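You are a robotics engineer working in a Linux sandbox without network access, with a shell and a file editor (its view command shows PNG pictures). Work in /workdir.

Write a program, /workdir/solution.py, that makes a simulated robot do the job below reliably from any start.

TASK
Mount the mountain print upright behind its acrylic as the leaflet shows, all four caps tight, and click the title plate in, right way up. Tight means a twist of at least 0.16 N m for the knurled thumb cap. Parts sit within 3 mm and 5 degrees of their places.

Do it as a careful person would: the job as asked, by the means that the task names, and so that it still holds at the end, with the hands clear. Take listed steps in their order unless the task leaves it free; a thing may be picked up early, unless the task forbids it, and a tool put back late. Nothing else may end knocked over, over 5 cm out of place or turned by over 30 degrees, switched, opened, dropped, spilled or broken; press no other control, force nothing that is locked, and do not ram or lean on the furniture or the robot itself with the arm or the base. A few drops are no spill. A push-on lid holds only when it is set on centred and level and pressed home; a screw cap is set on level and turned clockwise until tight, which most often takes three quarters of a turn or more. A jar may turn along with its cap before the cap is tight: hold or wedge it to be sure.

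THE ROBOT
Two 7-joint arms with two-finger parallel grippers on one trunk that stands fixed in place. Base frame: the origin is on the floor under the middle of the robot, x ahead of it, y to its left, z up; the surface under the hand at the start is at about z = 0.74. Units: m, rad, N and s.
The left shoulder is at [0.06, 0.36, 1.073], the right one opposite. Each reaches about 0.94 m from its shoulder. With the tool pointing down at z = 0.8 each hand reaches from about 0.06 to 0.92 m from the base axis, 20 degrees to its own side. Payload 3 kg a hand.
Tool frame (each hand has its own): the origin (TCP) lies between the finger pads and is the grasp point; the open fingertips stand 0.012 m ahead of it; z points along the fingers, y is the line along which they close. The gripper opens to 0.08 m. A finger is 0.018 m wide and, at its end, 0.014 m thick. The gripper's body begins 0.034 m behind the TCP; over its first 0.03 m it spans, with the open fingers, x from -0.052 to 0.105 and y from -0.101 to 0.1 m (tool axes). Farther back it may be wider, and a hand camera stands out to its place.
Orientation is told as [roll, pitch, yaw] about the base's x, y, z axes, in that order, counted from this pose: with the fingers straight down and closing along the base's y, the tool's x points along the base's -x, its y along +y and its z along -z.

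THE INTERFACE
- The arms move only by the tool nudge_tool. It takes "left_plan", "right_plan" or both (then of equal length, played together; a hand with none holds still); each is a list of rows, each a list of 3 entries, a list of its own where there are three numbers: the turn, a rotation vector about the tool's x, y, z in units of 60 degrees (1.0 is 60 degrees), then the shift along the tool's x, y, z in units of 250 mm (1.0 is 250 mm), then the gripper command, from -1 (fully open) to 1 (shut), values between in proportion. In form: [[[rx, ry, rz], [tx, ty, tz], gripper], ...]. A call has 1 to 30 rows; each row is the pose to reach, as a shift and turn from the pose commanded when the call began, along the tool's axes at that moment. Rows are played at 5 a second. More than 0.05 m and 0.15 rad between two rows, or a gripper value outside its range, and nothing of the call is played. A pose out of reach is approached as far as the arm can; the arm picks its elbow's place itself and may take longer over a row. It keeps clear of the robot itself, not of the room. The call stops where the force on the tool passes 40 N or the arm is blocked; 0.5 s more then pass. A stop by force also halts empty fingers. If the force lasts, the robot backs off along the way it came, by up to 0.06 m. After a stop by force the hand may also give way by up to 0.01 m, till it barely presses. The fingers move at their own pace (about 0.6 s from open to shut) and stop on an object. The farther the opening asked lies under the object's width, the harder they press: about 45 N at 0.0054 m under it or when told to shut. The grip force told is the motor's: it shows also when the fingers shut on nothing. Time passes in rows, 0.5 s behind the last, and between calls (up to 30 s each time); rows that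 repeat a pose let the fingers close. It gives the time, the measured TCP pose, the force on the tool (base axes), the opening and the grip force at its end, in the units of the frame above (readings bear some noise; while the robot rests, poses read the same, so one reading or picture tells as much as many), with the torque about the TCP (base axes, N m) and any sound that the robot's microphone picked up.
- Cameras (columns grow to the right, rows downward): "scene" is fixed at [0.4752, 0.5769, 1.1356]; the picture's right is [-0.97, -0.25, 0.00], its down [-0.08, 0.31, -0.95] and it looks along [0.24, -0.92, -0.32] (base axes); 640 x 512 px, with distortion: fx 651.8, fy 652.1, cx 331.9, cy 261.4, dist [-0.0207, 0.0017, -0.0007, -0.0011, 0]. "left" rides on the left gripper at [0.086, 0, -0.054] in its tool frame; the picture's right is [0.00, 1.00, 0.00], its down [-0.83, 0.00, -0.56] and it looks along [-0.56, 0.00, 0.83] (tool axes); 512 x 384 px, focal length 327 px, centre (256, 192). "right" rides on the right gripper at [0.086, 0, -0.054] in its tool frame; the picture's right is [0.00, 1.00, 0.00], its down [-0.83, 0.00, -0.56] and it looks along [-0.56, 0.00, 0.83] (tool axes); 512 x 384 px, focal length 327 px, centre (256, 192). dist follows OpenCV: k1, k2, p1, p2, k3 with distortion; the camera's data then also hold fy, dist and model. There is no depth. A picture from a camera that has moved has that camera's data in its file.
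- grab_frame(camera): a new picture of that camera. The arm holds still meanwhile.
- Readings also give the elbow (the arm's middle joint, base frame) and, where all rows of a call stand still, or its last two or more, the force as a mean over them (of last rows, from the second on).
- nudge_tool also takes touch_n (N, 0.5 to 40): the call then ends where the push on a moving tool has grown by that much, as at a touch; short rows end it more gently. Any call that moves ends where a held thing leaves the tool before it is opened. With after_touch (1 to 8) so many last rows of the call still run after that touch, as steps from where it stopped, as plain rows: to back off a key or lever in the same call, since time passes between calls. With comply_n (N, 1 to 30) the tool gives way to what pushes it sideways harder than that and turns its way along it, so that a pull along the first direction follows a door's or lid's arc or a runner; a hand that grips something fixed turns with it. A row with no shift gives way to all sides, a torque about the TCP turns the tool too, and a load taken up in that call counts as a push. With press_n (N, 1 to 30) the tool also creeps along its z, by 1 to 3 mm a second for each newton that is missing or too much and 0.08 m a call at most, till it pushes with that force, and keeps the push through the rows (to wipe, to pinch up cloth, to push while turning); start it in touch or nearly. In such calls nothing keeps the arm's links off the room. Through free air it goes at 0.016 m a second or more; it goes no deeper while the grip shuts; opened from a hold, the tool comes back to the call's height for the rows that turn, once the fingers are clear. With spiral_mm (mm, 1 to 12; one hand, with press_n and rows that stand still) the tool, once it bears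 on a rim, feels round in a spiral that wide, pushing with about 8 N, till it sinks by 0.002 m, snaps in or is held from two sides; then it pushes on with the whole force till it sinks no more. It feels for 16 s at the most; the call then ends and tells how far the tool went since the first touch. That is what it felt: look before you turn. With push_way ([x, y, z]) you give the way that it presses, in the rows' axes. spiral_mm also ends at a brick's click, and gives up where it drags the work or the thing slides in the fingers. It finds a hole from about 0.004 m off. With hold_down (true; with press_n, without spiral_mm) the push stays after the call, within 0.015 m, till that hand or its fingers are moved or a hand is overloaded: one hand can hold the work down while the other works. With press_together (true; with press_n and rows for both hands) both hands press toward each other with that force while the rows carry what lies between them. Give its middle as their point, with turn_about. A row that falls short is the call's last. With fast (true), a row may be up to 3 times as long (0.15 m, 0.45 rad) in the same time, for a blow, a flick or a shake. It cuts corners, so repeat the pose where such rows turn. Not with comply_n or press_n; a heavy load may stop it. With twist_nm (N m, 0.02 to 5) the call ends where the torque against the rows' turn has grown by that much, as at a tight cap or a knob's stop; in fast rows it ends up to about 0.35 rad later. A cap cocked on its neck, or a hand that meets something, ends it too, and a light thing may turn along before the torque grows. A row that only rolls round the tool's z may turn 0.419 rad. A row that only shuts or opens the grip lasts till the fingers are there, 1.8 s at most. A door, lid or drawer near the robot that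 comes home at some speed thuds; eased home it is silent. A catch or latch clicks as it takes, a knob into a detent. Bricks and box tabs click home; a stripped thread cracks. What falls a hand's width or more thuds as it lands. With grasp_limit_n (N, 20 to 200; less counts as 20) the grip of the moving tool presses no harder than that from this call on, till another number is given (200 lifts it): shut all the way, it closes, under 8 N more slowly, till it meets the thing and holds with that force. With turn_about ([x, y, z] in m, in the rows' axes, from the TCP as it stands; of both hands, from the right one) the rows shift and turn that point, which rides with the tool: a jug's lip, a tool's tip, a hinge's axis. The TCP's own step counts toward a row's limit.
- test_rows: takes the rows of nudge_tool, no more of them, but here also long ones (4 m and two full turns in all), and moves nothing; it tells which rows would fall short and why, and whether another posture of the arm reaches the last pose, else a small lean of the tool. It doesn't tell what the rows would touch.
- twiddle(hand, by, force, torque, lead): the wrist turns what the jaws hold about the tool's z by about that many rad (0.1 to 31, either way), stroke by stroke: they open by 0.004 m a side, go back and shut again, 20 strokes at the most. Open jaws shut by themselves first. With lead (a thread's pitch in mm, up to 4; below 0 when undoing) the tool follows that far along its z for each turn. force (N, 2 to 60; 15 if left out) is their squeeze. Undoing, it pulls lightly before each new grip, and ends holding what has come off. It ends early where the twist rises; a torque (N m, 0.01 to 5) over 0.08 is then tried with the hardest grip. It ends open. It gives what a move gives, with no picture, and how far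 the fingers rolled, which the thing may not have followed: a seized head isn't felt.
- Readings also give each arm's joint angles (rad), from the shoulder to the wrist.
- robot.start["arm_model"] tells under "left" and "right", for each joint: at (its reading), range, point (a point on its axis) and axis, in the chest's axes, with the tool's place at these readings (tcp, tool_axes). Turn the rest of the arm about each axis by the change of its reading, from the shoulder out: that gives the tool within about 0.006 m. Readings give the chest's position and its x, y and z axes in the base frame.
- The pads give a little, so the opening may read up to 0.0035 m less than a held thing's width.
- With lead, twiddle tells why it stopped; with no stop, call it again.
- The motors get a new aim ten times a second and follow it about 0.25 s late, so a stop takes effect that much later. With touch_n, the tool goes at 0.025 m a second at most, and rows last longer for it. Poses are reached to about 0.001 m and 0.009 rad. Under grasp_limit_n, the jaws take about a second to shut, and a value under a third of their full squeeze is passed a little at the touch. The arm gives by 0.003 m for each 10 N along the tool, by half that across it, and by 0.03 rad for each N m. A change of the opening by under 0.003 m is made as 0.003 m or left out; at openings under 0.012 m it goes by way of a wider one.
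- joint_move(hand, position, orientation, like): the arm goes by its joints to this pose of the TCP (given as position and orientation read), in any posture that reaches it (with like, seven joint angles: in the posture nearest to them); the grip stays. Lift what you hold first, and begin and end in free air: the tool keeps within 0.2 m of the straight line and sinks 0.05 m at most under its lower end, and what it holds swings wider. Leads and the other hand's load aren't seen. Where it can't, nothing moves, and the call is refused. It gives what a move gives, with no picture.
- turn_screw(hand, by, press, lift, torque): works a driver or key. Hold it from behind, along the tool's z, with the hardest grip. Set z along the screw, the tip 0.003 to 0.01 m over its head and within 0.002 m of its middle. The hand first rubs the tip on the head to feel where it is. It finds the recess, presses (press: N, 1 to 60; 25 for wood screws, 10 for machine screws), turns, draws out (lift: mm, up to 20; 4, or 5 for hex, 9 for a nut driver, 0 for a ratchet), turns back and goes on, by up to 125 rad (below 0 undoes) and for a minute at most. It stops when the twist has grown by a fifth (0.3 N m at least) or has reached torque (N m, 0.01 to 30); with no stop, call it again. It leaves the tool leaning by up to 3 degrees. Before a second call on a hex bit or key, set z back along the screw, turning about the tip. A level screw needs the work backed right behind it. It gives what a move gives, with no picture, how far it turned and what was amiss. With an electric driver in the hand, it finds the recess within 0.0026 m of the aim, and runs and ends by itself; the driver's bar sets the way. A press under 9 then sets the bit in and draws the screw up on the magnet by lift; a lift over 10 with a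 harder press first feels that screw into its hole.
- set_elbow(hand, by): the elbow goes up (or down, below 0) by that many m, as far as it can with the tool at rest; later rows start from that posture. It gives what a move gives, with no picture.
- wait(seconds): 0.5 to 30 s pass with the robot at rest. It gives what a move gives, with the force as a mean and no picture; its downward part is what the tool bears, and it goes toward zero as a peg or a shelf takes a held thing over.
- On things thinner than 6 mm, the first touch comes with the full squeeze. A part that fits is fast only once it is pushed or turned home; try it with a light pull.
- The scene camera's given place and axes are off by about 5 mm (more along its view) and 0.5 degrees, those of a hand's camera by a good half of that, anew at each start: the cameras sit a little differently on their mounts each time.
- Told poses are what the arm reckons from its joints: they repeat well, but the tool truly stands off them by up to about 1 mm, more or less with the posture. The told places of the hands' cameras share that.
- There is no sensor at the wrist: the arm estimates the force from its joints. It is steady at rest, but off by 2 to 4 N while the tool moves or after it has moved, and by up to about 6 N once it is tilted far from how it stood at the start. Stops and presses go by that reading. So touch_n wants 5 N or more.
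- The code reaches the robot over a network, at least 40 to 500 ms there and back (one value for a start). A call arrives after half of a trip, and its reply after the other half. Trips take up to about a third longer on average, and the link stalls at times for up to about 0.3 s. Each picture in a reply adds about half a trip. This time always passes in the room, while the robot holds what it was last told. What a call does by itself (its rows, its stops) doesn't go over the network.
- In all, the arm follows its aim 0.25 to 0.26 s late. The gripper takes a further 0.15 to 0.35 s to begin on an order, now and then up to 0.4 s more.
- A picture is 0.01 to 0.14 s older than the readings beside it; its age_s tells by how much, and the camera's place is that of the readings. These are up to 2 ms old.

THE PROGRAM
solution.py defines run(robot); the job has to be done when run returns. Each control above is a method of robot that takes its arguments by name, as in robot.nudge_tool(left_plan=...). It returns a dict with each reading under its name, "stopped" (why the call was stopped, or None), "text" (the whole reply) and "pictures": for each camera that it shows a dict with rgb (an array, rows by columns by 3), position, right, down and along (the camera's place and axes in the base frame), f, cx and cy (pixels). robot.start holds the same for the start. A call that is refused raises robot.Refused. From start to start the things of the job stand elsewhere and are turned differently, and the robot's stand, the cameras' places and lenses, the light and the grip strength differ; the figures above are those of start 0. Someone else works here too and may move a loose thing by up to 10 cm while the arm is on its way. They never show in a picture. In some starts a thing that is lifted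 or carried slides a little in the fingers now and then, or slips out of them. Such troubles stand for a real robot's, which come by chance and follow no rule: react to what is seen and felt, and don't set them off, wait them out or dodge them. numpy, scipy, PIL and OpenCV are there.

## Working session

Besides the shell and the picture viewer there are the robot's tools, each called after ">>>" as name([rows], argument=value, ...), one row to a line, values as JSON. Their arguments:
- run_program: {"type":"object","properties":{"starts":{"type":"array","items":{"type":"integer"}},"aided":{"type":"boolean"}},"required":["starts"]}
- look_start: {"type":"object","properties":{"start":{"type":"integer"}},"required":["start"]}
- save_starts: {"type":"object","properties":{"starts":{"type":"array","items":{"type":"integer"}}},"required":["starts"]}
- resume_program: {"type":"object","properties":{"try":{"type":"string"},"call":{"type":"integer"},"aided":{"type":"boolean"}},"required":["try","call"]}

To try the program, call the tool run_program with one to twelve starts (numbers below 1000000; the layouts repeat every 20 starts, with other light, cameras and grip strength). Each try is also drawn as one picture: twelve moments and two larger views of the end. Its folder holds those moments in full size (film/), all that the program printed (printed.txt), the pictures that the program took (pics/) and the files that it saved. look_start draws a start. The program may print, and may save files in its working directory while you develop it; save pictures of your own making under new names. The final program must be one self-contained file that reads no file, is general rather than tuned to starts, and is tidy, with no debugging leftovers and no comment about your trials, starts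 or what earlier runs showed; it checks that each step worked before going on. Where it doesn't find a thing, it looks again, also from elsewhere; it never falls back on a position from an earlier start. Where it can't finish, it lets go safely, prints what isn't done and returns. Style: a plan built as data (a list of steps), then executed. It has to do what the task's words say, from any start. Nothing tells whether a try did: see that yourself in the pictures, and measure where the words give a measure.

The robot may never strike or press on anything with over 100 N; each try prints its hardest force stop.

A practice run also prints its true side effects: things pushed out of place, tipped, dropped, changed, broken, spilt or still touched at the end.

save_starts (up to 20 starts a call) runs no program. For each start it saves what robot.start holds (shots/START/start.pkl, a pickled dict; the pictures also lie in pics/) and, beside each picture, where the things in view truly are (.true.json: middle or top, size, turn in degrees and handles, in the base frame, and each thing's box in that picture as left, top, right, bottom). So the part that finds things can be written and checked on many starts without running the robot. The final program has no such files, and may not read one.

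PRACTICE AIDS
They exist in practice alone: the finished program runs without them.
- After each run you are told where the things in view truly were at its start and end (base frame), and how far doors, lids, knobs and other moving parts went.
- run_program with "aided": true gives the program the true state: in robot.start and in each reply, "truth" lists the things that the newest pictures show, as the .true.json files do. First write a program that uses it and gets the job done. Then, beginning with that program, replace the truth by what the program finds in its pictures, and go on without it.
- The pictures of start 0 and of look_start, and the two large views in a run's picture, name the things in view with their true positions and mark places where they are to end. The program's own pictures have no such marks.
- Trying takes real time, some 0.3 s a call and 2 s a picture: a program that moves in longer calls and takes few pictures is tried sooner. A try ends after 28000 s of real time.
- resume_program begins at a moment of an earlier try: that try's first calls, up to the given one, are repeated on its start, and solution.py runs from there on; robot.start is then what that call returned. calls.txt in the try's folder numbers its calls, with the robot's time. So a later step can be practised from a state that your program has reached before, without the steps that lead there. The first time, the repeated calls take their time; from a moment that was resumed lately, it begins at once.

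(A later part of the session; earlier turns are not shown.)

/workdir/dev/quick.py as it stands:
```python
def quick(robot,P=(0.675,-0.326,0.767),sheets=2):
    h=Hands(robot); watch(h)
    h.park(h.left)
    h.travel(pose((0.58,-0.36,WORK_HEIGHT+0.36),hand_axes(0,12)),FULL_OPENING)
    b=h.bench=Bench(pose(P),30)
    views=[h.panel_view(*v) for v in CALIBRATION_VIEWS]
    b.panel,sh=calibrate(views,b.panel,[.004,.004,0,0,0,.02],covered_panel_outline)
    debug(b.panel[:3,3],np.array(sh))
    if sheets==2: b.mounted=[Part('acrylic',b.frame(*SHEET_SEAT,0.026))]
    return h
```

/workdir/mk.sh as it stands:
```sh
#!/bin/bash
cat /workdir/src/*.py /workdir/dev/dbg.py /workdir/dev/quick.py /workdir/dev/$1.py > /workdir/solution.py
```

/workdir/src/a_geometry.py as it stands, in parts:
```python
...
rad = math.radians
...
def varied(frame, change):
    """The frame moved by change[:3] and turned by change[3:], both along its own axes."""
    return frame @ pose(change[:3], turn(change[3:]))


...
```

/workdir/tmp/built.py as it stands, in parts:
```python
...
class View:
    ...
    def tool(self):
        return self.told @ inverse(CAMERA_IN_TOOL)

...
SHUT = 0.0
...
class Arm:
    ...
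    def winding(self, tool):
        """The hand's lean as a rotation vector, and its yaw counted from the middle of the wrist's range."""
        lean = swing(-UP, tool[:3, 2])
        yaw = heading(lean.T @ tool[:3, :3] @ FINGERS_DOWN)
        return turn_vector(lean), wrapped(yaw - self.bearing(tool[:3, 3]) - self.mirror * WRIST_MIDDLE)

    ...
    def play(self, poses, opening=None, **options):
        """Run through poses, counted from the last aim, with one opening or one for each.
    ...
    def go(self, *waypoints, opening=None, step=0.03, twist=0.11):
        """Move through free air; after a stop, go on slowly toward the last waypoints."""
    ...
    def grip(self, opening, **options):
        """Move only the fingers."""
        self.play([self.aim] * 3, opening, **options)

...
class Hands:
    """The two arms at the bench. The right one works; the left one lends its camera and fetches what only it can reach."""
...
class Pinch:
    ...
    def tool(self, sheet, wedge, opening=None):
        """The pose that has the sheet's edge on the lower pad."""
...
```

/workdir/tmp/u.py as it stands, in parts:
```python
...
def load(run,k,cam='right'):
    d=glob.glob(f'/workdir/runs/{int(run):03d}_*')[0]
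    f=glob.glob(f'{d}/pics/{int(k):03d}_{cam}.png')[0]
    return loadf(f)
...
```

>>> run_program(starts=[56,57,58,60,41,43,44,45,46,49,72,53])

```text
start 56: the program ran to its end; ended at 1648 s after 610 calls; force stops 0; side effects: none; picture: runs/041_start56/film.png
truly, at the start (base frame, m): spacer barrel middle [0.647, -0.104, 0.759], turned 43.0 degrees; spacer barrel middle [0.54, 0.116, 0.75], turned -129.0 degrees; spacer barrel middle [0.638, 0.115, 0.75], turned -52.0 degrees; spacer barrel middle [0.853, -0.063, 0.759], turned -149.0 degrees; mountain print middle [0.755, -0.037, 0.775], turned -90.0 degrees; acrylic cover middle [0.755, -0.617, 0.775], turned -90.0 degrees; knurled thumb cap middle [0.595, -0.527, 0.755], turned -90.0 degrees; knurled thumb cap middle [0.595, -0.587, 0.755], turned -90.0 degrees; knurled thumb cap middle [0.577, -0.658, 0.755], turned -102.0 degrees; knurled thumb cap middle [0.595, -0.707, 0.755], turned -90.0 degrees; title plate middle [0.557, -0.396, 0.753], turned -149.0 degrees; studded oak panel middle [0.725, -0.327, 0.775], turned -90.0 degrees; standoff job board middle [0.705, -0.327, 0.757], turned -90.0 degrees
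truly, at the end (base frame, m): spacer barrel middle [0.684, -0.406, 0.777], turned -174.0 degrees; spacer barrel middle [0.685, -0.246, 0.777], turned -83.0 degrees; spacer barrel middle [0.805, -0.246, 0.777], turned -173.0 degrees; mountain print middle [0.746, -0.326, 0.788], turned -90.0 degrees; acrylic cover middle [0.745, -0.325, 0.791], turned -90.0 degrees; knurled thumb cap middle [0.805, -0.246, 0.799], turned -68.0 degrees; knurled thumb cap middle [0.805, -0.406, 0.799], turned -83.0 degrees; knurled thumb cap middle [0.685, -0.246, 0.799], turned -64.0 degrees; knurled thumb cap middle [0.685, -0.406, 0.799], turned -70.0 degrees; title plate middle [0.64, -0.326, 0.768], turned -90.0 degrees; standoff job board middle [0.705, -0.327, 0.757], turned -90.0 degrees; studded oak panel middle [0.725, -0.326, 0.775], turned -90.0 degrees
The frame is assembled.
{'STOP': 1, 'DETOUR': 1, 'MISHAP': 2, 'SPIRAL': 2, 'SOUND': 1}

start 57: the program ran to its end; ended at 1721 s after 686 calls; force stops 0; side effects: none; picture: runs/041_start57/film.png
truly, at the start (base frame, m): spacer barrel middle [0.62, 0.119, 0.748], turned -1.0 degrees; spacer barrel middle [0.648, 0.068, 0.759], turned 166.0 degrees; spacer barrel middle [0.829, -0.187, 0.759], turned -3.0 degrees; spacer barrel middle [0.566, 0.036, 0.759], turned 57.0 degrees; mountain print middle [0.755, -0.037, 0.775], turned -90.0 degrees; acrylic cover middle [0.755, -0.617, 0.775], turned -90.0 degrees; knurled thumb cap middle [0.595, -0.527, 0.755], turned -90.0 degrees; knurled thumb cap middle [0.58, -0.574, 0.755], turned -138.0 degrees; knurled thumb cap middle [0.595, -0.647, 0.755], turned -90.0 degrees; knurled thumb cap middle [0.595, -0.707, 0.755], turned -90.0 degrees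; title plate middle [0.554, -0.401, 0.757], turned 89.0 degrees; studded oak panel middle [0.725, -0.327, 0.775], turned -90.0 degrees; standoff job board middle [0.705, -0.327, 0.757], turned -90.0 degrees
truly, at the end (base frame, m): spacer barrel middle [0.684, -0.407, 0.777], turned 8.0 degrees; spacer barrel middle [0.803, -0.247, 0.777], turned -2.0 degrees; spacer barrel middle [0.683, -0.248, 0.777], turned 33.0 degrees; mountain print middle [0.744, -0.327, 0.788], turned -90.0 degrees; acrylic cover middle [0.744, -0.328, 0.791], turned -90.0 degrees; knurled thumb cap middle [0.803, -0.247, 0.799], turned -69.0 degrees; knurled thumb cap middle [0.804, -0.407, 0.799], turned -138.0 degrees; knurled thumb cap middle [0.683, -0.248, 0.799], turned -48.0 degrees; knurled thumb cap middle [0.684, -0.408, 0.799], turned -71.0 degrees; title plate middle [0.638, -0.328, 0.768], turned -90.0 degrees; studded oak panel middle [0.723, -0.328, 0.775], turned -90.0 degrees; standoff job board middle [0.704, -0.327, 0.757], turned -90.0 degrees
The frame is assembled.
{'STOP': 2, 'DETOUR': 3, 'MISHAP': 2, 'SPIRAL': 3, 'SOUND': 1}

start 58: the program ran to its end; ended at 1468 s after 568 calls; force stops 0; side effects: none; picture: runs/041_start58/film.png
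truly, at the start (base frame, m): spacer barrel middle [0.85, -0.046, 0.759], turned -153.0 degrees; spacer barrel middle [0.526, -0.096, 0.75], turned -97.0 degrees; spacer barrel middle [0.543, 0.053, 0.759], turned -131.0 degrees; spacer barrel middle [0.825, -0.156, 0.759], turned -141.0 degrees; mountain print middle [0.755, -0.037, 0.775], turned -90.0 degrees; acrylic cover middle [0.755, -0.617, 0.775], turned -90.0 degrees; knurled thumb cap middle [0.595, -0.527, 0.755], turned -90.0 degrees; knurled thumb cap middle [0.595, -0.587, 0.755], turned -90.0 degrees; knurled thumb cap middle [0.595, -0.647, 0.755], turned -90.0 degrees; knurled thumb cap middle [0.595, -0.707, 0.755], turned -90.0 degrees; title plate middle [0.559, -0.386, 0.753], turned -177.0 degrees; standoff job board middle [0.705, -0.327, 0.757], turned -90.0 degrees; studded oak panel middle [0.725, -0.327, 0.775], turned -90.0 degrees
truly, at the end (base frame, m): spacer barrel middle [0.685, -0.246, 0.777], turned -114.0 degrees; spacer barrel middle [0.684, -0.407, 0.777], turned -176.0 degrees; spacer barrel middle [0.804, -0.246, 0.777], turned -141.0 degrees; mountain print middle [0.745, -0.326, 0.788], turned -90.0 degrees; acrylic cover middle [0.744, -0.326, 0.791], turned -90.0 degrees; knurled thumb cap middle [0.804, -0.246, 0.799], turned -70.0 degrees; knurled thumb cap middle [0.804, -0.406, 0.799], turned -88.0 degrees; knurled thumb cap middle [0.684, -0.246, 0.799], turned -55.0 degrees; knurled thumb cap middle [0.684, -0.406, 0.799], turned -75.0 degrees; title plate middle [0.639, -0.326, 0.768], turned -90.0 degrees; standoff job board middle [0.704, -0.327, 0.757], turned -90.0 degrees; studded oak panel middle [0.724, -0.326, 0.775], turned -90.0 degrees
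The frame is assembled.
{'DETOUR': 1, 'SOUND': 1}

start 60: the program ran to its end; ended at 1699 s after 576 calls; force stops 0; side effects: none; picture: runs/041_start60/film.png
truly, at the start (base frame, m): spacer barrel middle [0.741, -0.169, 0.759], turned -26.0 degrees; spacer barrel middle [0.663, -0.078, 0.759], turned 93.0 degrees; spacer barrel middle [0.709, 0.099, 0.759], turned -94.0 degrees; spacer barrel middle [0.77, 0.069, 0.759], turned 142.0 degrees; mountain print middle [0.805, -0.037, 0.775], turned -90.0 degrees; acrylic cover middle [0.805, -0.617, 0.775], turned -90.0 degrees; knurled thumb cap middle [0.645, -0.527, 0.755], turned -90.0 degrees; knurled thumb cap middle [0.629, -0.576, 0.755], turned 91.0 degrees; knurled thumb cap middle [0.645, -0.647, 0.755], turned -90.0 degrees; knurled thumb cap middle [0.645, -0.707, 0.755], turned -90.0 degrees; title plate middle [0.604, -0.377, 0.752], turned 1.0 degrees; standoff job board middle [0.755, -0.327, 0.757], turned -90.0 degrees; studded oak panel middle [0.775, -0.327, 0.775], turned -90.0 degrees
truly, at the end (base frame, m): spacer barrel middle [0.852, -0.248, 0.777], turned -114.0 degrees; spacer barrel middle [0.733, -0.247, 0.777], turned 79.0 degrees; spacer barrel middle [0.732, -0.407, 0.777], turned -139.0 degrees; mountain print middle [0.793, -0.326, 0.788], turned -90.0 degrees; acrylic cover middle [0.793, -0.328, 0.791], turned -90.0 degrees; knurled thumb cap middle [0.852, -0.247, 0.799], turned -83.0 degrees; knurled thumb cap middle [0.852, -0.407, 0.799], turned 99.0 degrees; knurled thumb cap middle [0.732, -0.247, 0.799], turned -71.0 degrees; knurled thumb cap middle [0.732, -0.407, 0.799], turned -70.0 degrees; title plate middle [0.687, -0.327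, 0.768], turned -90.0 degrees; standoff job board middle [0.753, -0.327, 0.757], turned -90.0 degrees; studded oak panel middle [0.772, -0.327, 0.775], turned -90.0 degrees
The frame is assembled.
{'DETOUR': 2, 'SLID': 1, 'LEFT': 1, 'SOUND': 1}

start 41: the program ran to its end; ended at 1517 s after 597 calls; force stops 0; side effects: none; picture: runs/041_start41/film.png
truly, at the start (base frame, m): spacer barrel middle [0.66, 0.006, 0.759], turned 166.0 degrees; spacer barrel middle [0.675, -0.18, 0.759], turned 75.0 degrees; spacer barrel middle [0.654, -0.123, 0.759], turned -143.0 degrees; spacer barrel middle [0.77, -0.141, 0.759], turned -4.0 degrees; mountain print middle [0.755, -0.037, 0.775], turned -90.0 degrees; acrylic cover middle [0.755, -0.617, 0.775], turned -90.0 degrees; knurled thumb cap middle [0.595, -0.527, 0.755], turned -90.0 degrees; knurled thumb cap middle [0.614, -0.59, 0.755], turned -152.0 degrees; knurled thumb cap middle [0.595, -0.647, 0.755], turned -90.0 degrees; knurled thumb cap middle [0.595, -0.707, 0.755], turned -90.0 degrees; title plate middle [0.585, -0.426, 0.757], turned 87.0 degrees; standoff job board middle [0.705, -0.327, 0.757], turned -90.0 degrees; studded oak panel middle [0.725, -0.327, 0.775], turned -90.0 degrees
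truly, at the end (base frame, m): spacer barrel middle [0.685, -0.406, 0.777], turned 127.0 degrees; spacer barrel middle [0.685, -0.246, 0.777], turned -160.0 degrees; spacer barrel middle [0.804, -0.247, 0.777], turned -11.0 degrees; mountain print middle [0.745, -0.326, 0.788], turned -90.0 degrees; acrylic cover middle [0.745, -0.327, 0.791], turned -90.0 degrees; knurled thumb cap middle [0.805, -0.247, 0.799], turned -63.0 degrees; knurled thumb cap middle [0.804, -0.407, 0.799], turned -148.0 degrees; knurled thumb cap middle [0.685, -0.247, 0.799], turned -43.0 degrees; knurled thumb cap middle [0.684, -0.407, 0.799], turned -78.0 degrees; title plate middle [0.639, -0.326, 0.768], turned -90.0 degrees; standoff job board middle [0.704, -0.327, 0.757], turned -90.0 degrees; studded oak panel middle [0.724, -0.327, 0.775], turned -90.0 degrees
The frame is assembled.
{'DETOUR': 1, 'MISHAP': 1, 'SPIRAL': 1, 'SOUND': 1}

start 43: the program ran to its end; ended at 1764 s after 640 calls; force stops 0; side effects: none; picture: runs/041_start43/film.png
truly, at the start (base frame, m): spacer barrel middle [0.605, -0.146, 0.759], turned -11.0 degrees; spacer barrel middle [0.799, -0.048, 0.759], turned -57.0 degrees; spacer barrel middle [0.519, -0.216, 0.759], turned 47.0 degrees; spacer barrel middle [0.714, 0.07, 0.759], turned 41.0 degrees; mountain print middle [0.705, -0.037, 0.775], turned -90.0 degrees; acrylic cover middle [0.705, -0.617, 0.775], turned -90.0 degrees; knurled thumb cap middle [0.554, -0.528, 0.755], turned 0.0 degrees; knurled thumb cap middle [0.545, -0.587, 0.755], turned -90.0 degrees; knurled thumb cap middle [0.545, -0.647, 0.755], turned -90.0 degrees; knurled thumb cap middle [0.545, -0.707, 0.755], turned -90.0 degrees; title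 plate middle [0.524, -0.454, 0.757], turned 66.0 degrees; studded oak panel middle [0.675, -0.327, 0.775], turned -90.0 degrees; standoff job board middle [0.655, -0.327, 0.757], turned -90.0 degrees
truly, at the end (base frame, m): spacer barrel middle [0.755, -0.249, 0.777], turned -26.0 degrees; spacer barrel middle [0.636, -0.248, 0.777], turned -72.0 degrees; spacer barrel middle [0.634, -0.408, 0.777], turned -5.0 degrees; mountain print middle [0.695, -0.328, 0.788], turned -91.0 degrees; acrylic cover middle [0.694, -0.328, 0.791], turned -91.0 degrees; knurled thumb cap middle [0.755, -0.248, 0.799], turned 5.0 degrees; knurled thumb cap middle [0.755, -0.408, 0.799], turned -86.0 degrees; knurled thumb cap middle [0.635, -0.248, 0.799], turned -55.0 degrees; knurled thumb cap middle [0.635, -0.408, 0.799], turned -74.0 degrees; title plate middle [0.59, -0.328, 0.768], turned -90.0 degrees; studded oak panel middle [0.675, -0.328, 0.775], turned -90.0 degrees; standoff job board middle [0.655, -0.328, 0.757], turned -90.0 degrees
The frame is assembled.
{'STOP': 1, 'DETOUR': 1, 'MISHAP': 2, 'SPIRAL': 2, 'SLID': 1, 'SOUND': 1}

start 44: the program ran to its end; ended at 1544 s after 607 calls; force stops 0; side effects: none; picture: runs/041_start44/film.png
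truly, at the start (base frame, m): spacer barrel middle [0.702, -0.143, 0.759], turned 127.0 degrees; spacer barrel middle [0.665, 0.036, 0.759], turned -95.0 degrees; spacer barrel middle [0.565, 0.127, 0.748], turned 0.0 degrees; spacer barrel middle [0.631, -0.002, 0.759], turned -145.0 degrees; mountain print middle [0.755, -0.037, 0.775], turned -90.0 degrees; acrylic cover middle [0.755, -0.617, 0.775], turned -90.0 degrees; knurled thumb cap middle [0.577, -0.526, 0.755], turned 152.0 degrees; knurled thumb cap middle [0.595, -0.587, 0.755], turned -90.0 degrees; knurled thumb cap middle [0.595, -0.647, 0.755], turned -90.0 degrees; knurled thumb cap middle [0.595, -0.707, 0.755], turned -90.0 degrees; title plate middle [0.57, -0.327, 0.759], turned -90.0 degrees; standoff job board middle [0.705, -0.327, 0.757], turned -90.0 degrees; studded oak panel middle [0.725, -0.327, 0.775], turned -90.0 degrees
truly, at the end (base frame, m): spacer barrel middle [0.804, -0.246, 0.777], turned 113.0 degrees; spacer barrel middle [0.684, -0.246, 0.777], turned -131.0 degrees; spacer barrel middle [0.684, -0.406, 0.777], turned -113.0 degrees; mountain print middle [0.744, -0.326, 0.788], turned -90.0 degrees; acrylic cover middle [0.744, -0.326, 0.791], turned -90.0 degrees; knurled thumb cap middle [0.804, -0.246, 0.799], turned 173.0 degrees; knurled thumb cap middle [0.804, -0.406, 0.799], turned -85.0 degrees; knurled thumb cap middle [0.684, -0.246, 0.799], turned -46.0 degrees; knurled thumb cap middle [0.684, -0.406, 0.799], turned -82.0 degrees; title plate middle [0.639, -0.326, 0.768], turned -90.0 degrees; standoff job board middle [0.704, -0.327, 0.757], turned -90.0 degrees; studded oak panel middle [0.724, -0.326, 0.775], turned -90.0 degrees
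The frame is assembled.
{'STOP': 1, 'DETOUR': 2, 'MISHAP': 1, 'SPIRAL': 2, 'SLID': 2, 'SOUND': 1}

start 45: the program ran to its end; ended at 1518 s after 580 calls; force stops 0; side effects: none; picture: runs/041_start45/film.png
truly, at the start (base frame, m): spacer barrel middle [0.561, -0.217, 0.759], turned -163.0 degrees; spacer barrel middle [0.517, -0.046, 0.759], turned -180.0 degrees; spacer barrel middle [0.653, 0.067, 0.75], turned -143.0 degrees; spacer barrel middle [0.467, -0.029, 0.748], turned -97.0 degrees; mountain print middle [0.705, -0.087, 0.775], turned -90.0 degrees; acrylic cover middle [0.705, -0.667, 0.775], turned -90.0 degrees; knurled thumb cap middle [0.545, -0.577, 0.755], turned -90.0 degrees; knurled thumb cap middle [0.545, -0.637, 0.755], turned -90.0 degrees; knurled thumb cap middle [0.554, -0.683, 0.755], turned -42.0 degrees; knurled thumb cap middle [0.545, -0.757, 0.755], turned -90.0 degrees; title plate middle [0.52, -0.377, 0.759], turned -90.0 degrees; studded oak panel middle [0.675, -0.377, 0.775], turned -90.0 degrees; standoff job board middle [0.655, -0.377, 0.757], turned -90.0 degrees
truly, at the end (base frame, m): spacer barrel middle [0.754, -0.294, 0.777], turned -170.0 degrees; spacer barrel middle [0.633, -0.454, 0.777], turned 171.0 degrees; spacer barrel middle [0.634, -0.294, 0.777], turned 127.0 degrees; mountain print middle [0.695, -0.374, 0.788], turned -90.0 degrees; acrylic cover middle [0.695, -0.374, 0.791], turned -90.0 degrees; knurled thumb cap middle [0.754, -0.294, 0.799], turned -66.0 degrees; knurled thumb cap middle [0.754, -0.454, 0.799], turned -68.0 degrees; knurled thumb cap middle [0.634, -0.294, 0.799], turned -3.0 degrees; knurled thumb cap middle [0.634, -0.454, 0.799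], turned -69.0 degrees; title plate middle [0.589, -0.374, 0.768], turned -90.0 degrees; studded oak panel middle [0.674, -0.374, 0.775], turned -90.0 degrees; standoff job board middle [0.654, -0.375, 0.757], turned -90.0 degrees
The frame is assembled.
{'DETOUR': 2, 'SPIRAL': 1, 'SOUND': 1}

start 46: the program ran to its end; ended at 1485 s after 584 calls; force stops 0; side effects: none; picture: runs/041_start46/film.png
truly, at the start (base frame, m): spacer barrel middle [0.618, -0.025, 0.759], turned -23.0 degrees; spacer barrel middle [0.71, 0.026, 0.759], turned 15.0 degrees; spacer barrel middle [0.572, -0.113, 0.759], turned 109.0 degrees; spacer barrel middle [0.529, -0.3, 0.759], turned 59.0 degrees; mountain print middle [0.705, -0.087, 0.775], turned -90.0 degrees; acrylic cover middle [0.705, -0.667, 0.775], turned -90.0 degrees; knurled thumb cap middle [0.545, -0.577, 0.755], turned -90.0 degrees; knurled thumb cap middle [0.533, -0.649, 0.755], turned -14.0 degrees; knurled thumb cap middle [0.545, -0.697, 0.755], turned -90.0 degrees; knurled thumb cap middle [0.545, -0.757, 0.755], turned -90.0 degrees; title plate middle [0.52, -0.377, 0.759], turned -90.0 degrees; standoff job board middle [0.655, -0.377, 0.757], turned -90.0 degrees; studded oak panel middle [0.675, -0.377, 0.775], turned -90.0 degrees
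truly, at the end (base frame, m): spacer barrel middle [0.634, -0.298, 0.777], turned -54.0 degrees; spacer barrel middle [0.633, -0.458, 0.777], turned -23.0 degrees; spacer barrel middle [0.753, -0.299, 0.777], turned 69.0 degrees; mountain print middle [0.693, -0.378, 0.788], turned -91.0 degrees; acrylic cover middle [0.693, -0.379, 0.791], turned -90.0 degrees; knurled thumb cap middle [0.753, -0.299, 0.799], turned -9.0 degrees; knurled thumb cap middle [0.752, -0.459, 0.799], turned 9.0 degrees; knurled thumb cap middle [0.633, -0.299, 0.799], turned -53.0 degrees; knurled thumb cap middle [0.632, -0.459, 0.799], turned -70.0 degrees; title plate middle [0.588, -0.378, 0.768], turned -90.0 degrees; studded oak panel middle [0.673, -0.379, 0.775], turned -90.0 degrees; standoff job board middle [0.653, -0.378, 0.757], turned -90.0 degrees
The frame is assembled.
{'DETOUR': 1, 'SPIRAL': 1, 'SLID': 1, 'SOUND': 1}

start 49: the program ran to its end; ended at 1525 s after 562 calls; force stops 0; side effects: none; picture: runs/041_start49/film.png
truly, at the start (base frame, m): spacer barrel middle [0.641, -0.211, 0.759], turned 136.0 degrees; spacer barrel middle [0.48, -0.142, 0.75], turned 85.0 degrees; spacer barrel middle [0.644, 0.036, 0.759], turned -146.0 degrees; spacer barrel middle [0.617, -0.049, 0.759], turned 69.0 degrees; mountain print middle [0.705, -0.087, 0.775], turned -90.0 degrees; acrylic cover middle [0.705, -0.667, 0.775], turned -90.0 degrees; knurled thumb cap middle [0.53, -0.582, 0.755], turned -22.0 degrees; knurled thumb cap middle [0.545, -0.637, 0.755], turned -90.0 degrees; knurled thumb cap middle [0.531, -0.685, 0.755], turned 85.0 degrees; knurled thumb cap middle [0.542, -0.745, 0.755], turned 173.0 degrees; title plate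 middle [0.508, -0.403, 0.759], turned 129.0 degrees; standoff job board middle [0.655, -0.377, 0.757], turned -90.0 degrees; studded oak panel middle [0.675, -0.377, 0.775], turned -90.0 degrees
truly, at the end (base frame, m): spacer barrel middle [0.755, -0.295, 0.777], turned 110.0 degrees; spacer barrel middle [0.635, -0.455, 0.777], turned 169.0 degrees; spacer barrel middle [0.635, -0.295, 0.777], turned 39.0 degrees; mountain print middle [0.696, -0.375, 0.788], turned -90.0 degrees; acrylic cover middle [0.696, -0.375, 0.791], turned -90.0 degrees; knurled thumb cap middle [0.755, -0.295, 0.799], turned 0.0 degrees; knurled thumb cap middle [0.755, -0.455, 0.799], turned -82.0 degrees; knurled thumb cap middle [0.635, -0.295, 0.799], turned 121.0 degrees; knurled thumb cap middle [0.635, -0.455, 0.799], turned -166.0 degrees; title plate middle [0.59, -0.375, 0.768], turned -90.0 degrees; studded oak panel middle [0.675, -0.375, 0.775], turned -90.0 degrees; standoff job board middle [0.654, -0.376, 0.757], turned -90.0 degrees
The frame is assembled.
{'DETOUR': 1, 'SPIRAL': 2, 'SOUND': 1}

start 72: the program ran to its end; ended at 1642 s after 703 calls; force stops 0; side effects: none; picture: runs/041_start72/film.png
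truly, at the start (base frame, m): spacer barrel middle [0.713, 0.005, 0.759], turned -63.0 degrees; spacer barrel middle [0.683, -0.181, 0.759], turned 97.0 degrees; spacer barrel middle [0.752, 0.119, 0.748], turned -177.0 degrees; spacer barrel middle [0.634, 0.065, 0.759], turned -162.0 degrees; mountain print middle [0.805, -0.037, 0.775], turned -90.0 degrees; acrylic cover middle [0.805, -0.617, 0.775], turned -90.0 degrees; knurled thumb cap middle [0.639, -0.513, 0.755], turned 161.0 degrees; knurled thumb cap middle [0.645, -0.587, 0.755], turned -90.0 degrees; knurled thumb cap middle [0.639, -0.633, 0.755], turned -60.0 degrees; knurled thumb cap middle [0.645, -0.707, 0.755], turned -90.0 degrees; title plate middle [0.62, -0.327, 0.759], turned -90.0 degrees; standoff job board middle [0.755, -0.327, 0.757], turned -90.0 degrees; studded oak panel middle [0.775, -0.327, 0.775], turned -90.0 degrees
truly, at the end (base frame, m): spacer barrel middle [0.849, -0.252, 0.777], turned -113.0 degrees; spacer barrel middle [0.729, -0.412, 0.777], turned 67.0 degrees; spacer barrel middle [0.729, -0.252, 0.777], turned 172.0 degrees; mountain print middle [0.789, -0.331, 0.788], turned -90.0 degrees; acrylic cover middle [0.789, -0.331, 0.791], turned -90.0 degrees; knurled thumb cap middle [0.849, -0.252, 0.799], turned 165.0 degrees; knurled thumb cap middle [0.849, -0.412, 0.799], turned -115.0 degrees; knurled thumb cap middle [0.729, -0.251, 0.799], turned -42.0 degrees; knurled thumb cap middle [0.729, -0.411, 0.799], turned -73.0 degrees; title plate middle [0.684, -0.331, 0.768], turned -90.0 degrees; standoff job board middle [0.75, -0.331, 0.757], turned -90.0 degrees; studded oak panel middle [0.769, -0.331, 0.775], turned -90.0 degrees
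The frame is assembled.
{'DETOUR': 3, 'MISHAP': 5, 'SPIRAL': 3, 'SLID': 2, 'LEFT': 1, 'SOUND': 1}

start 53: the program ran to its end; ended at 1483 s after 574 calls; force stops 0; side effects: none; picture: runs/041_start53/film.png
truly, at the start (base frame, m): spacer barrel middle [0.491, -0.178, 0.759], turned -109.0 degrees; spacer barrel middle [0.608, -0.143, 0.759], turned 175.0 degrees; spacer barrel middle [0.598, -0.186, 0.759], turned 54.0 degrees; spacer barrel middle [0.707, -0.18, 0.759], turned -5.0 degrees; mountain print middle [0.705, -0.037, 0.775], turned -90.0 degrees; acrylic cover middle [0.705, -0.617, 0.775], turned -90.0 degrees; knurled thumb cap middle [0.539, -0.511, 0.755], turned 11.0 degrees; knurled thumb cap middle [0.545, -0.587, 0.755], turned -90.0 degrees; knurled thumb cap middle [0.526, -0.656, 0.755], turned -41.0 degrees; knurled thumb cap middle [0.545, -0.707, 0.755], turned -90.0 degrees; title plate middle [0.512, -0.425, 0.757], turned -151.0 degrees; standoff job board middle [0.655, -0.327, 0.757], turned -90.0 degrees; studded oak panel middle [0.675, -0.327, 0.775], turned -90.0 degrees
truly, at the end (base frame, m): spacer barrel middle [0.635, -0.406, 0.777], turned -142.0 degrees; spacer barrel middle [0.635, -0.246, 0.777], turned 159.0 degrees; spacer barrel middle [0.755, -0.247, 0.777], turned -6.0 degrees; mountain print middle [0.696, -0.326, 0.788], turned -90.0 degrees; acrylic cover middle [0.696, -0.326, 0.791], turned -90.0 degrees; knurled thumb cap middle [0.755, -0.247, 0.799], turned 33.0 degrees; knurled thumb cap middle [0.754, -0.407, 0.799], turned -84.0 degrees; knurled thumb cap middle [0.635, -0.246, 0.799], turned -6.0 degrees; knurled thumb cap middle [0.634, -0.406, 0.799], turned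 -71.0 degrees; title plate middle [0.59, -0.326, 0.768], turned -90.0 degrees; studded oak panel middle [0.675, -0.327, 0.775], turned -90.0 degrees; standoff job board middle [0.654, -0.327, 0.757], turned -90.0 degrees
The frame is assembled.
{'DETOUR': 1, 'SPIRAL': 5, 'SOUND': 1}
```

```bash
cd /workdir
cp -r src tmp/src_run041; for s in 56 57 41 43 44 72; do echo "== $s"; grep -B3 -E "MISHAP" runs/041_start$s/log.txt | sed -e 's/stopped in row//' -e 's/the commanded pose is now the measured one//' | cut -c1-170; done
```

```text
== 56
   seen 0.4 0.02
barrel [-0.077  0.223 -0.008] True
   sight [4.813 2.201 0.   ] 0.04
MISHAP the barrel is not where it was seen
--
   gap -4.7
   sight [-0.211 -0.129  0.   ] 0.88
STOP 588.6 right  4 (right hand): the held thing left the tool;  [ 0.615 -0.501  0.839] ['onto_stud', 'carry', 'go', 'move', 'play']
MISHAP a part slipped out of the fingers
== 57
barrel [-0.162  0.362 -0.008] True
   sight [-0.105  0.002  0.   ] 0.97
STOP 213.9 right  6 (right hand): the held thing left the tool;  [0.566 0.037 0.801] ['fetch_barrel', 'take_barrel', 'take', 'move', 'play']
MISHAP a part slipped out of the fingers
--
barrel [-0.15   0.358 -0.008] True
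   sight [-0.32  -0.129  0.   ] 0.87
STOP 281.0 right  14 (right hand): the held thing left the tool;  [ 0.659 -0.178  0.838] ['onto_stud', 'carry', 'go', 'move', 'play']
MISHAP a part slipped out of the fingers
== 41
refresh [0.642 0.907] 0.37 0.98
   gap -5.1
   sight [0. 0. 0.] 0.0
MISHAP the cap is not where it was seen
== 43
refresh [-0.038 -0.209] 0.01 0.85
   gap -4.9
   sight [0. 0. 0.] 0.0
MISHAP the cap is not where it was seen
--
   gap -4.9
   sight [0.065 0.123 0.   ] 1.0
STOP 1402.8 right  5 (right hand): the held thing left the tool;  [ 0.545 -0.707  0.793] ['carry_out', 'mount_cap', 'take', 'move', 'play']
MISHAP a part slipped out of the fingers
== 44
   gap -5.1
   sight [-0.666 -0.237  0.   ] 0.96
STOP 1224.7 right  6 (right hand): the held thing left the tool;  [ 0.595 -0.707  0.8  ] ['carry_out', 'mount_cap', 'take', 'move', 'play']
MISHAP a part slipped out of the fingers
== 72
   seen 0.9 0.03
barrel [-0.093  0.145 -0.008] True
   sight [-0.52  -0.219  0.   ] 1.0
MISHAP a stud is out of reach
   seen 0.2 0.11
barrel [-0.089  0.171 -0.008] True
   sight [-0.07   0.001  0.   ] 1.0
MISHAP a stud is out of reach
   seen 1.2 0.06
barrel [-0.09   0.17  -0.008] True
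   sight [-0.055  0.107  0.   ] 1.0
MISHAP a stud is out of reach
   seen 0.1 0.04
barrel [-0.09   0.171 -0.008] True
   sight [-0.212  0.013  0.   ] 1.0
MISHAP a stud is out of reach
   seen 0.9 0.08
barrel [-0.09   0.17  -0.008] True
   sight [-0.144 -0.064  0.   ] 1.0
MISHAP a stud is out of reach
```

```bash
cd /workdir && for s in 56 57 58 60 41 43 44 45 46 49 72 53; do echo -n "$s: "; sed -n '/screw a cap/,/click the/p' runs/041_start$s/log.txt | grep -E "twist|gap|MISHAP|##" | awk '/twist/{ if($2>150) printf "[%.2f] ", $3-$4; else printf "%d(%.2f) ", $2, $3-$4; next} /gap/{ if ($2>-2) printf "g%s ",$2; next} /MISHAP/{printf "MISHAP "; next} /screw/{printf "| "}'; echo; done; grep twist runs/041_start72/log.txt | head -12
```

```text
56: | MISHAP [0.14] 15(-0.07) 11(-0.17) g0.3 | [0.12] 15(-0.17) 14(-0.16) g0.3 | [0.18] 8(-0.13) 6(-0.10) g-0.1 | [0.09] 1(-0.12) 1(-0.04) g0.0 
57: | [0.24] 13(-0.21) 3(-0.26) g0.1 | [0.13] 11(-0.31) 71(0.25) [0.11] 2(-0.20) 27(-0.18) [0.14] 26(-0.28) [-0.01] 1(-0.11) 3(-0.14) g0.2 | [0.17] 8(-0.04) 7(-0.22) g-0.1 | [0.15] 1(-0.22) 1(-0.09) g0.1 
58: | [0.14] 2(-0.12) 3(-0.30) g0.0 | [0.32] 17(-0.13) 1(-0.23) g0.2 | [0.13] 1(-0.27) 0(-0.16) g0.1 | [0.17] 5(-0.20) 2(-0.23) g0.0 
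60: | [-0.01] 1(-0.18) 1(-0.16) g-0.2 | [0.19] 13(-0.24) 3(-0.27) g0.0 | [0.16] 14(-0.02) 16(-0.23) g-0.1 | [0.12] 2(-0.25) 1(-0.15) g0.1 
41: | [0.20] 2(-0.31) 4(-0.24) g-0.1 | [0.07] 1(-0.15) 1(-0.17) g-0.1 | [0.00] 1(-0.19) 1(-0.21) g-0.1 | MISHAP [0.15] 3(-0.30) 10(-0.20) g0.1 
43: | MISHAP [0.19] 1(-0.16) 32(-0.19) [0.07] 0(-0.09) 1(-0.15) g0.1 | [0.20] 14(-0.23) 1(-0.30) g0.0 | [0.21] 1(-0.24) 3(-0.18) g0.0 | MISHAP [0.16] 4(-0.36) 3(-0.18) g0.0 
44: | [0.13] 7(-0.09) 11(0.02) g-0.5 | [0.11] 18(-0.06) 10(-0.13) g-0.3 | [0.08] 1(-0.13) 1(-0.08) g-0.2 | MISHAP [0.24] 12(-0.19) 13(-0.10) g-0.2 
45: | [0.20] 10(-0.10) 13(-0.11) g0.2 | [0.20] 16(-0.11) 2(-0.11) g0.0 | [0.08] 4(-0.25) 1(-0.15) g-0.1 | [0.22] 4(0.06) 14(-0.03) g-0.1 
46: | [0.14] 4(-0.13) 45(-0.10) [0.13] 6(-0.12) 4(-0.20) g0.1 | [0.16] 10(-0.16) 64(-0.05) [0.11] 11(-0.15) 5(-0.18) g-0.1 | [0.17] 1(-0.12) 1(-0.01) g0.0 | [0.11] 1(-0.21) 1(-0.17) g-0.1 
49: | [0.07] 0(0.01) 1(0.01) g-0.0 | [0.05] 15(-0.04) 3(-0.31) g-0.4 | [0.19] 4(-0.23) 2(-0.22) g-0.2 | [0.19] 7(-0.03) 6(-0.14) g-0.3 
72: | [0.28] 13(-0.11) 3(-0.25) g0.2 | [0.26] 2(-0.30) 5(-0.27) g0.0 | [0.11] 1(0.05) 1(-0.09) g0.1 | [0.17] 2(-0.20) 2(-0.14) g0.1 
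53: | [0.10] 2(-0.09) 19(0.04) g-0.1 | [0.19] 16(-0.03) 9(-0.29) g-0.3 | [0.12] 2(-0.22) 6(-0.13) g0.0 | [0.13] 1(-0.19) 2(-0.15) g0.1 
   twist 200 0.26 -0.02
   twist 13 -0.13 -0.02
   twist 3 -0.35 -0.1
   twist 201 0.14 -0.12
   twist 2 -0.39 -0.09
   twist 5 -0.29 -0.02
   twist 200 0.08 -0.03
   twist 1 0.01 -0.04
   twist 1 -0.14 -0.05
   twist 200 0.18 0.01
   twist 2 -0.27 -0.07
   twist 2 -0.26 -0.12
```

```bash
cd /workdir && grep -E "refresh|SPIRAL|down|##" runs/041_start72/log.txt | cut -c1-90 | sed -n '4,60p' | tr '\n' ';'; echo; grep -n "twiddle" runs/041_start58/calls.txt | head -4 | cut -c1-200; python3 -c "
import cv2
a=cv2.imread('runs/041_start72/film.png'); print(a.shape); h=a.shape[0]; cv2.imwrite('tmp/a.png',a[int(h*0.55):])"
```

```text
## put a barrel on the top left stud 77.4;   down [-0.007 -0.354  1.042];## put a barrel on the top right stud 289.9;   down [-0.388  0.379  0.774];## put a barrel on the bottom left stud 346.2;   down [ 0.109  0.096 32.099];   SPIRAL [-0.891 -1.204 -0.401];## put a barrel on the bottom right stud 397.7;   down [0.142 0.788 0.201];## lay the print on the barrels 485.9;refresh [ 0.327 -0.83 ] 0.25 0.98;## lay the acrylic on the print 573.5;refresh [-0.18  -0.229] -0.03 0.95;## screw a cap tight on the top left stud 662.1;refresh [0.007 0.064] 0.02 0.95;   down [0.141 0.78  1.8  ];## screw a cap tight on the top right stud 879.9;refresh [-0.947 -1.123] -0.36 0.86;   down [0.516 1.127 2.099];## screw a cap tight on the bottom left stud 1097.7;refresh [-2.494 -0.925] -0.04 0.96;   down [0.251 0.    5.002];   SPIRAL [-0.449  0.8    1.902];## screw a cap tight on the bottom right stud 1326.5;refresh [-1.872 -2.243] 0.12 0.9;   down [ 0.537 -0.213  2.1  ];## click the title plate in 1545.1;refresh [-1.032 -0.517] -0.17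 0.96;   down [-0.205  0.052  4.007] [-0.1 -0.7  0.7];   SPIRAL [-0.605 -0.048 -0.193];
317:317 569.0 s twiddle
318:318 633.9 s twiddle
375:375 791.5 s twiddle
376:376 855.2 s twiddle
(1000, 1280, 3)
```

View /workdir/tmp/a.png

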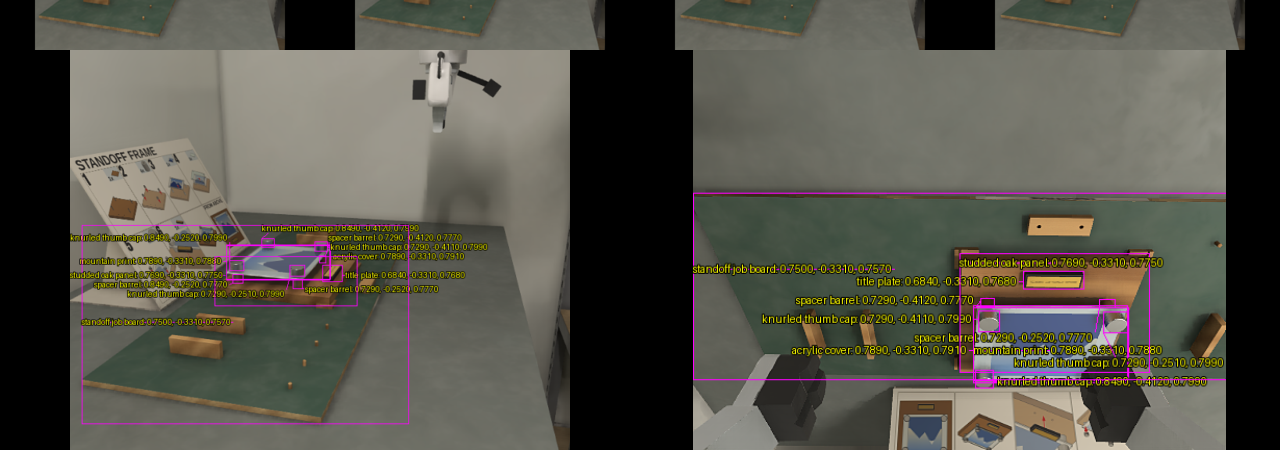

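```bash
cd /workdir && cat > dev/c1.py <<'EOF'
def run(robot):
    h=Hands(robot); a=h.right
    base=a.tool
    grasp=varied(base,[0,0,0,0,0,rad(a.winding(base)[1]-100)])
    def yaw():
        t=[x for x in robot.grab_frame(camera='right')['truth'] if 'cap' in x['name']]
        t=min(t,key=lambda x:np.linalg.norm(np.array(x['centre'])-a.tool[:3,3]))
        return t['yaw']
    def stroke(grip,twist,step,n=25,still=0):
        a.go(grasp,opening=0.036,twist=0.14); m0=a.moment[2]
        a.grip(SHUT,grasp_limit_n=grip); m1=a.moment[2]
        s=a.winding(a.tool)[1]
        k={'twist_nm':twist} if twist else {}
        st=a.play([varied(a.aim,[0,0,0,0,0,step*i]) for i in range(1,n+1)],**k)
        turned=s-a.winding(a.tool)[1]; m=a.moment[2]
        a.grip(0.036)
        print(f'g{grip} t{twist} s{step} n{n}: turned {turned:.0f} moment {m0:.2f} {m1:.2f} {m:.2f} {a.moment[2]:.2f} yaw {yaw()}')
    print(round(a.winding(grasp)[1]),yaw())
    stroke(28,0.78,0.14)
    for _ in range(3): stroke(36,0.26,0.05)
    stroke(36,0,0.14)
    for _ in range(3): stroke(36,0.26,0.05)
    stroke(36,0,0.05)
    stroke(200,0,0.14)
    stroke(200,0,0.28,10)
    for _ in range(2): stroke(36,0.26,0.02)
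    stroke(36,0,0.14)
    stroke(20,0,-0.02,10)
    stroke(28,0,-0.02,10)
    stroke(36,0,-0.02,10)
    stroke(200,0,-0.02,10)
    stroke(20,0,0.14)
    stroke(28,0,0.14)
    stroke(36,0,0.14)
    stroke(200,0,0.14)
EOF
./mk.sh c1
```

```text
(no output)
```

>>> resume_program(try="041_start58", call=318, aided=true)

```text
start 58: the program ran to its end; ended at 864 s after 111 calls; force stops 0; side effects: none; picture: runs/042_start58/film.png
truly, at the start (base frame, m): spacer barrel middle [0.85, -0.046, 0.759], turned -153.0 degrees; spacer barrel middle [0.526, -0.096, 0.75], turned -97.0 degrees; spacer barrel middle [0.543, 0.053, 0.759], turned -131.0 degrees; spacer barrel middle [0.825, -0.156, 0.759], turned -141.0 degrees; mountain print middle [0.755, -0.037, 0.775], turned -90.0 degrees; acrylic cover middle [0.755, -0.617, 0.775], turned -90.0 degrees; knurled thumb cap middle [0.595, -0.527, 0.755], turned -90.0 degrees; knurled thumb cap middle [0.595, -0.587, 0.755], turned -90.0 degrees; knurled thumb cap middle [0.595, -0.647, 0.755], turned -90.0 degrees; knurled thumb cap middle [0.595, -0.707, 0.755], turned -90.0 degrees; title plate middle [0.559, -0.386, 0.753], turned -177.0 degrees; standoff job board middle [0.705, -0.327, 0.757], turned -90.0 degrees; studded oak panel middle [0.725, -0.327, 0.775], turned -90.0 degrees
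truly, at the end (base frame, m): spacer barrel middle [0.803, -0.407, 0.777], turned 172.0 degrees; spacer barrel middle [0.685, -0.246, 0.777], turned -114.0 degrees; spacer barrel middle [0.805, -0.247, 0.777], turned -141.0 degrees; mountain print middle [0.745, -0.326, 0.788], turned -91.0 degrees; acrylic cover middle [0.744, -0.327, 0.791], turned -90.0 degrees; knurled thumb cap middle [0.805, -0.247, 0.799], turned -80.0 degrees; knurled thumb cap middle [0.595, -0.587, 0.755], turned -90.0 degrees; knurled thumb cap middle [0.595, -0.647, 0.755], turned -90.0 degrees; knurled thumb cap middle [0.595, -0.707, 0.755], turned -90.0 degrees; title plate middle [0.558, -0.386, 0.753], turned -177.0 degrees; studded oak panel middle [0.725, -0.327, 0.775], turned -90.0 degrees; standoff job board middle [0.705, -0.327, 0.757], turned -90.0 degrees; leaflet middle [0.999, -0.282, 0.873], turned -90.0 degrees
100 -70.0
g28 t0.78 s0.14 n25: turned 200 moment 0.14 0.17 0.27 0.09 yaw -71.0
g36 t0.26 s0.05 n25: turned 2 moment -0.08 -0.10 -0.31 -0.13 yaw -71.0
g36 t0.26 s0.05 n25: turned 2 moment -0.12 -0.07 -0.30 -0.08 yaw -71.0
g36 t0.26 s0.05 n25: turned 6 moment -0.11 -0.16 -0.14 0.05 yaw -71.0
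g36 t0 s0.14 n25: turned 200 moment 0.02 -0.06 0.24 0.10 yaw -71.0
g36 t0.26 s0.05 n25: turned 1 moment 0.00 0.04 -0.24 -0.01 yaw -71.0
g36 t0.26 s0.05 n25: turned 71 moment 0.00 -0.07 0.26 0.03 yaw -72.0
g36 t0.26 s0.05 n25: turned 3 moment 0.00 -0.03 -0.22 0.04 yaw -72.0
g36 t0 s0.05 n25: turned 71 moment -0.01 -0.01 0.15 -0.04 yaw -73.0
g200 t0 s0.14 n25: turned 201 moment 0.05 0.20 0.05 0.03 yaw -78.0
g200 t0 s0.28 n10: turned 160 moment -0.07 -0.08 0.28 0.02 yaw -78.0
g36 t0.26 s0.02 n25: turned 28 moment 0.04 -0.06 0.25 -0.04 yaw -79.0
g36 t0.26 s0.02 n25: turned 1 moment 0.03 0.08 0.04 0.17 yaw -79.0
g36 t0 s0.14 n25: turned 200 moment 0.16 0.21 0.03 -0.01 yaw -79.0
g20 t0 s-0.02 n10: turned -11 moment 0.14 0.18 -0.17 0.05 yaw -79.0
g28 t0 s-0.02 n10: turned -11 moment 0.03 0.04 -0.21 0.08 yaw -79.0
g36 t0 s-0.02 n10: turned -11 moment 0.05 -0.02 -0.22 0.01 yaw -78.0
g200 t0 s-0.02 n10: turned -11 moment -0.02 -0.04 -0.29 0.04 yaw -78.0
g20 t0 s0.14 n25: turned 201 moment 0.08 0.08 0.09 0.00 yaw -78.0
g28 t0 s0.14 n25: turned 200 moment 0.07 0.07 0.14 0.05 yaw -79.0
g36 t0 s0.14 n25: turned 201 moment 0.09 0.05 -0.14 -0.02 yaw -79.0
g200 t0 s0.14 n25: turned 200 moment 0.04 0.09 0.31 0.11 yaw -80.0
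```

```bash
cd /workdir
grep -h -o "SOUND [a-z, ]*" runs/*/log.txt | sort | uniq -c; grep -il crack runs/*/printed.txt runs/*/log.txt 2>/dev/null | head; for r in 025_start7 028_start6 029_start1 029_start0; do echo $r; grep -n -A22 "^def twist_cap\|^def screw_down\|^def tighten" runs/$r/solution.py | grep -E "grip\(|twist_nm|twiddle" | cut -c1-170; done; head -3 runs/042_start58/calls.txt; python3 - <<'EOF'
import pickle
s=pickle.load(open('/workdir/shots/0/start.pkl','rb')); print([k for k in s])
EOF
```

```text
     29 SOUND snap 
025_start7
028_start6
1674-        stopped = gap > 0.0005 and arm.twiddle(min(31.0, 2 * math.pi * gap / THREAD_PITCH + 4), THREAD_PITCH)
1676-        debug('   twiddle', stopped and stopped[:60], round(gap * 1000, 1), round((arm.tool[2, 3] - grasp[2, 3]) * 1000, 1))
029_start1
1666-    arm.grip(SHUT, grasp_limit_n=TIGHTENING_GRIP)
1670-    arm.play([varied(arm.aim, [0, 0, 0, 0, 0, 0.05 * k]) for k in range(1, 25)], twist_nm=TIGHTENING_TWIST)
1673-    arm.grip(opening)
1691-            arm.twiddle(min(31.0, 2 * math.pi * gap / THREAD_PITCH + 3), THREAD_PITCH)
1692-            debug('   twiddle', round((arm.tool[2, 3] - grasp[2, 3]) * 1000, 1))
029_start0
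1666-    arm.grip(SHUT, grasp_limit_n=TIGHTENING_GRIP)
1670-    arm.play([varied(arm.aim, [0, 0, 0, 0, 0, 0.05 * k]) for k in range(1, 25)], twist_nm=TIGHTENING_TWIST)
1673-    arm.grip(opening)
1691-            arm.twiddle(min(31.0, 2 * math.pi * gap / THREAD_PITCH + 3), THREAD_PITCH)
1692-            debug('   twiddle', round((arm.tool[2, 3] - grasp[2, 3]) * 1000, 1))
1 3.0 s joint_move
2 5.4 s joint_move
3 8.8 s joint_move
['stopped', 'text', 'time', 'left_position', 'left_orientation', 'left_force', 'left_moment', 'left_gripper_width', 'left_grasp_force', 'left_joint angles', 'left_elbow', 'right_position', 'right_orientation', 'right_force', 'right_moment', 'right_gripper_width', 'right_grasp_force', 'right_joint angles', 'right_elbow', 'chest position', 'chest axes', 'pictures', 'arm_model']
```

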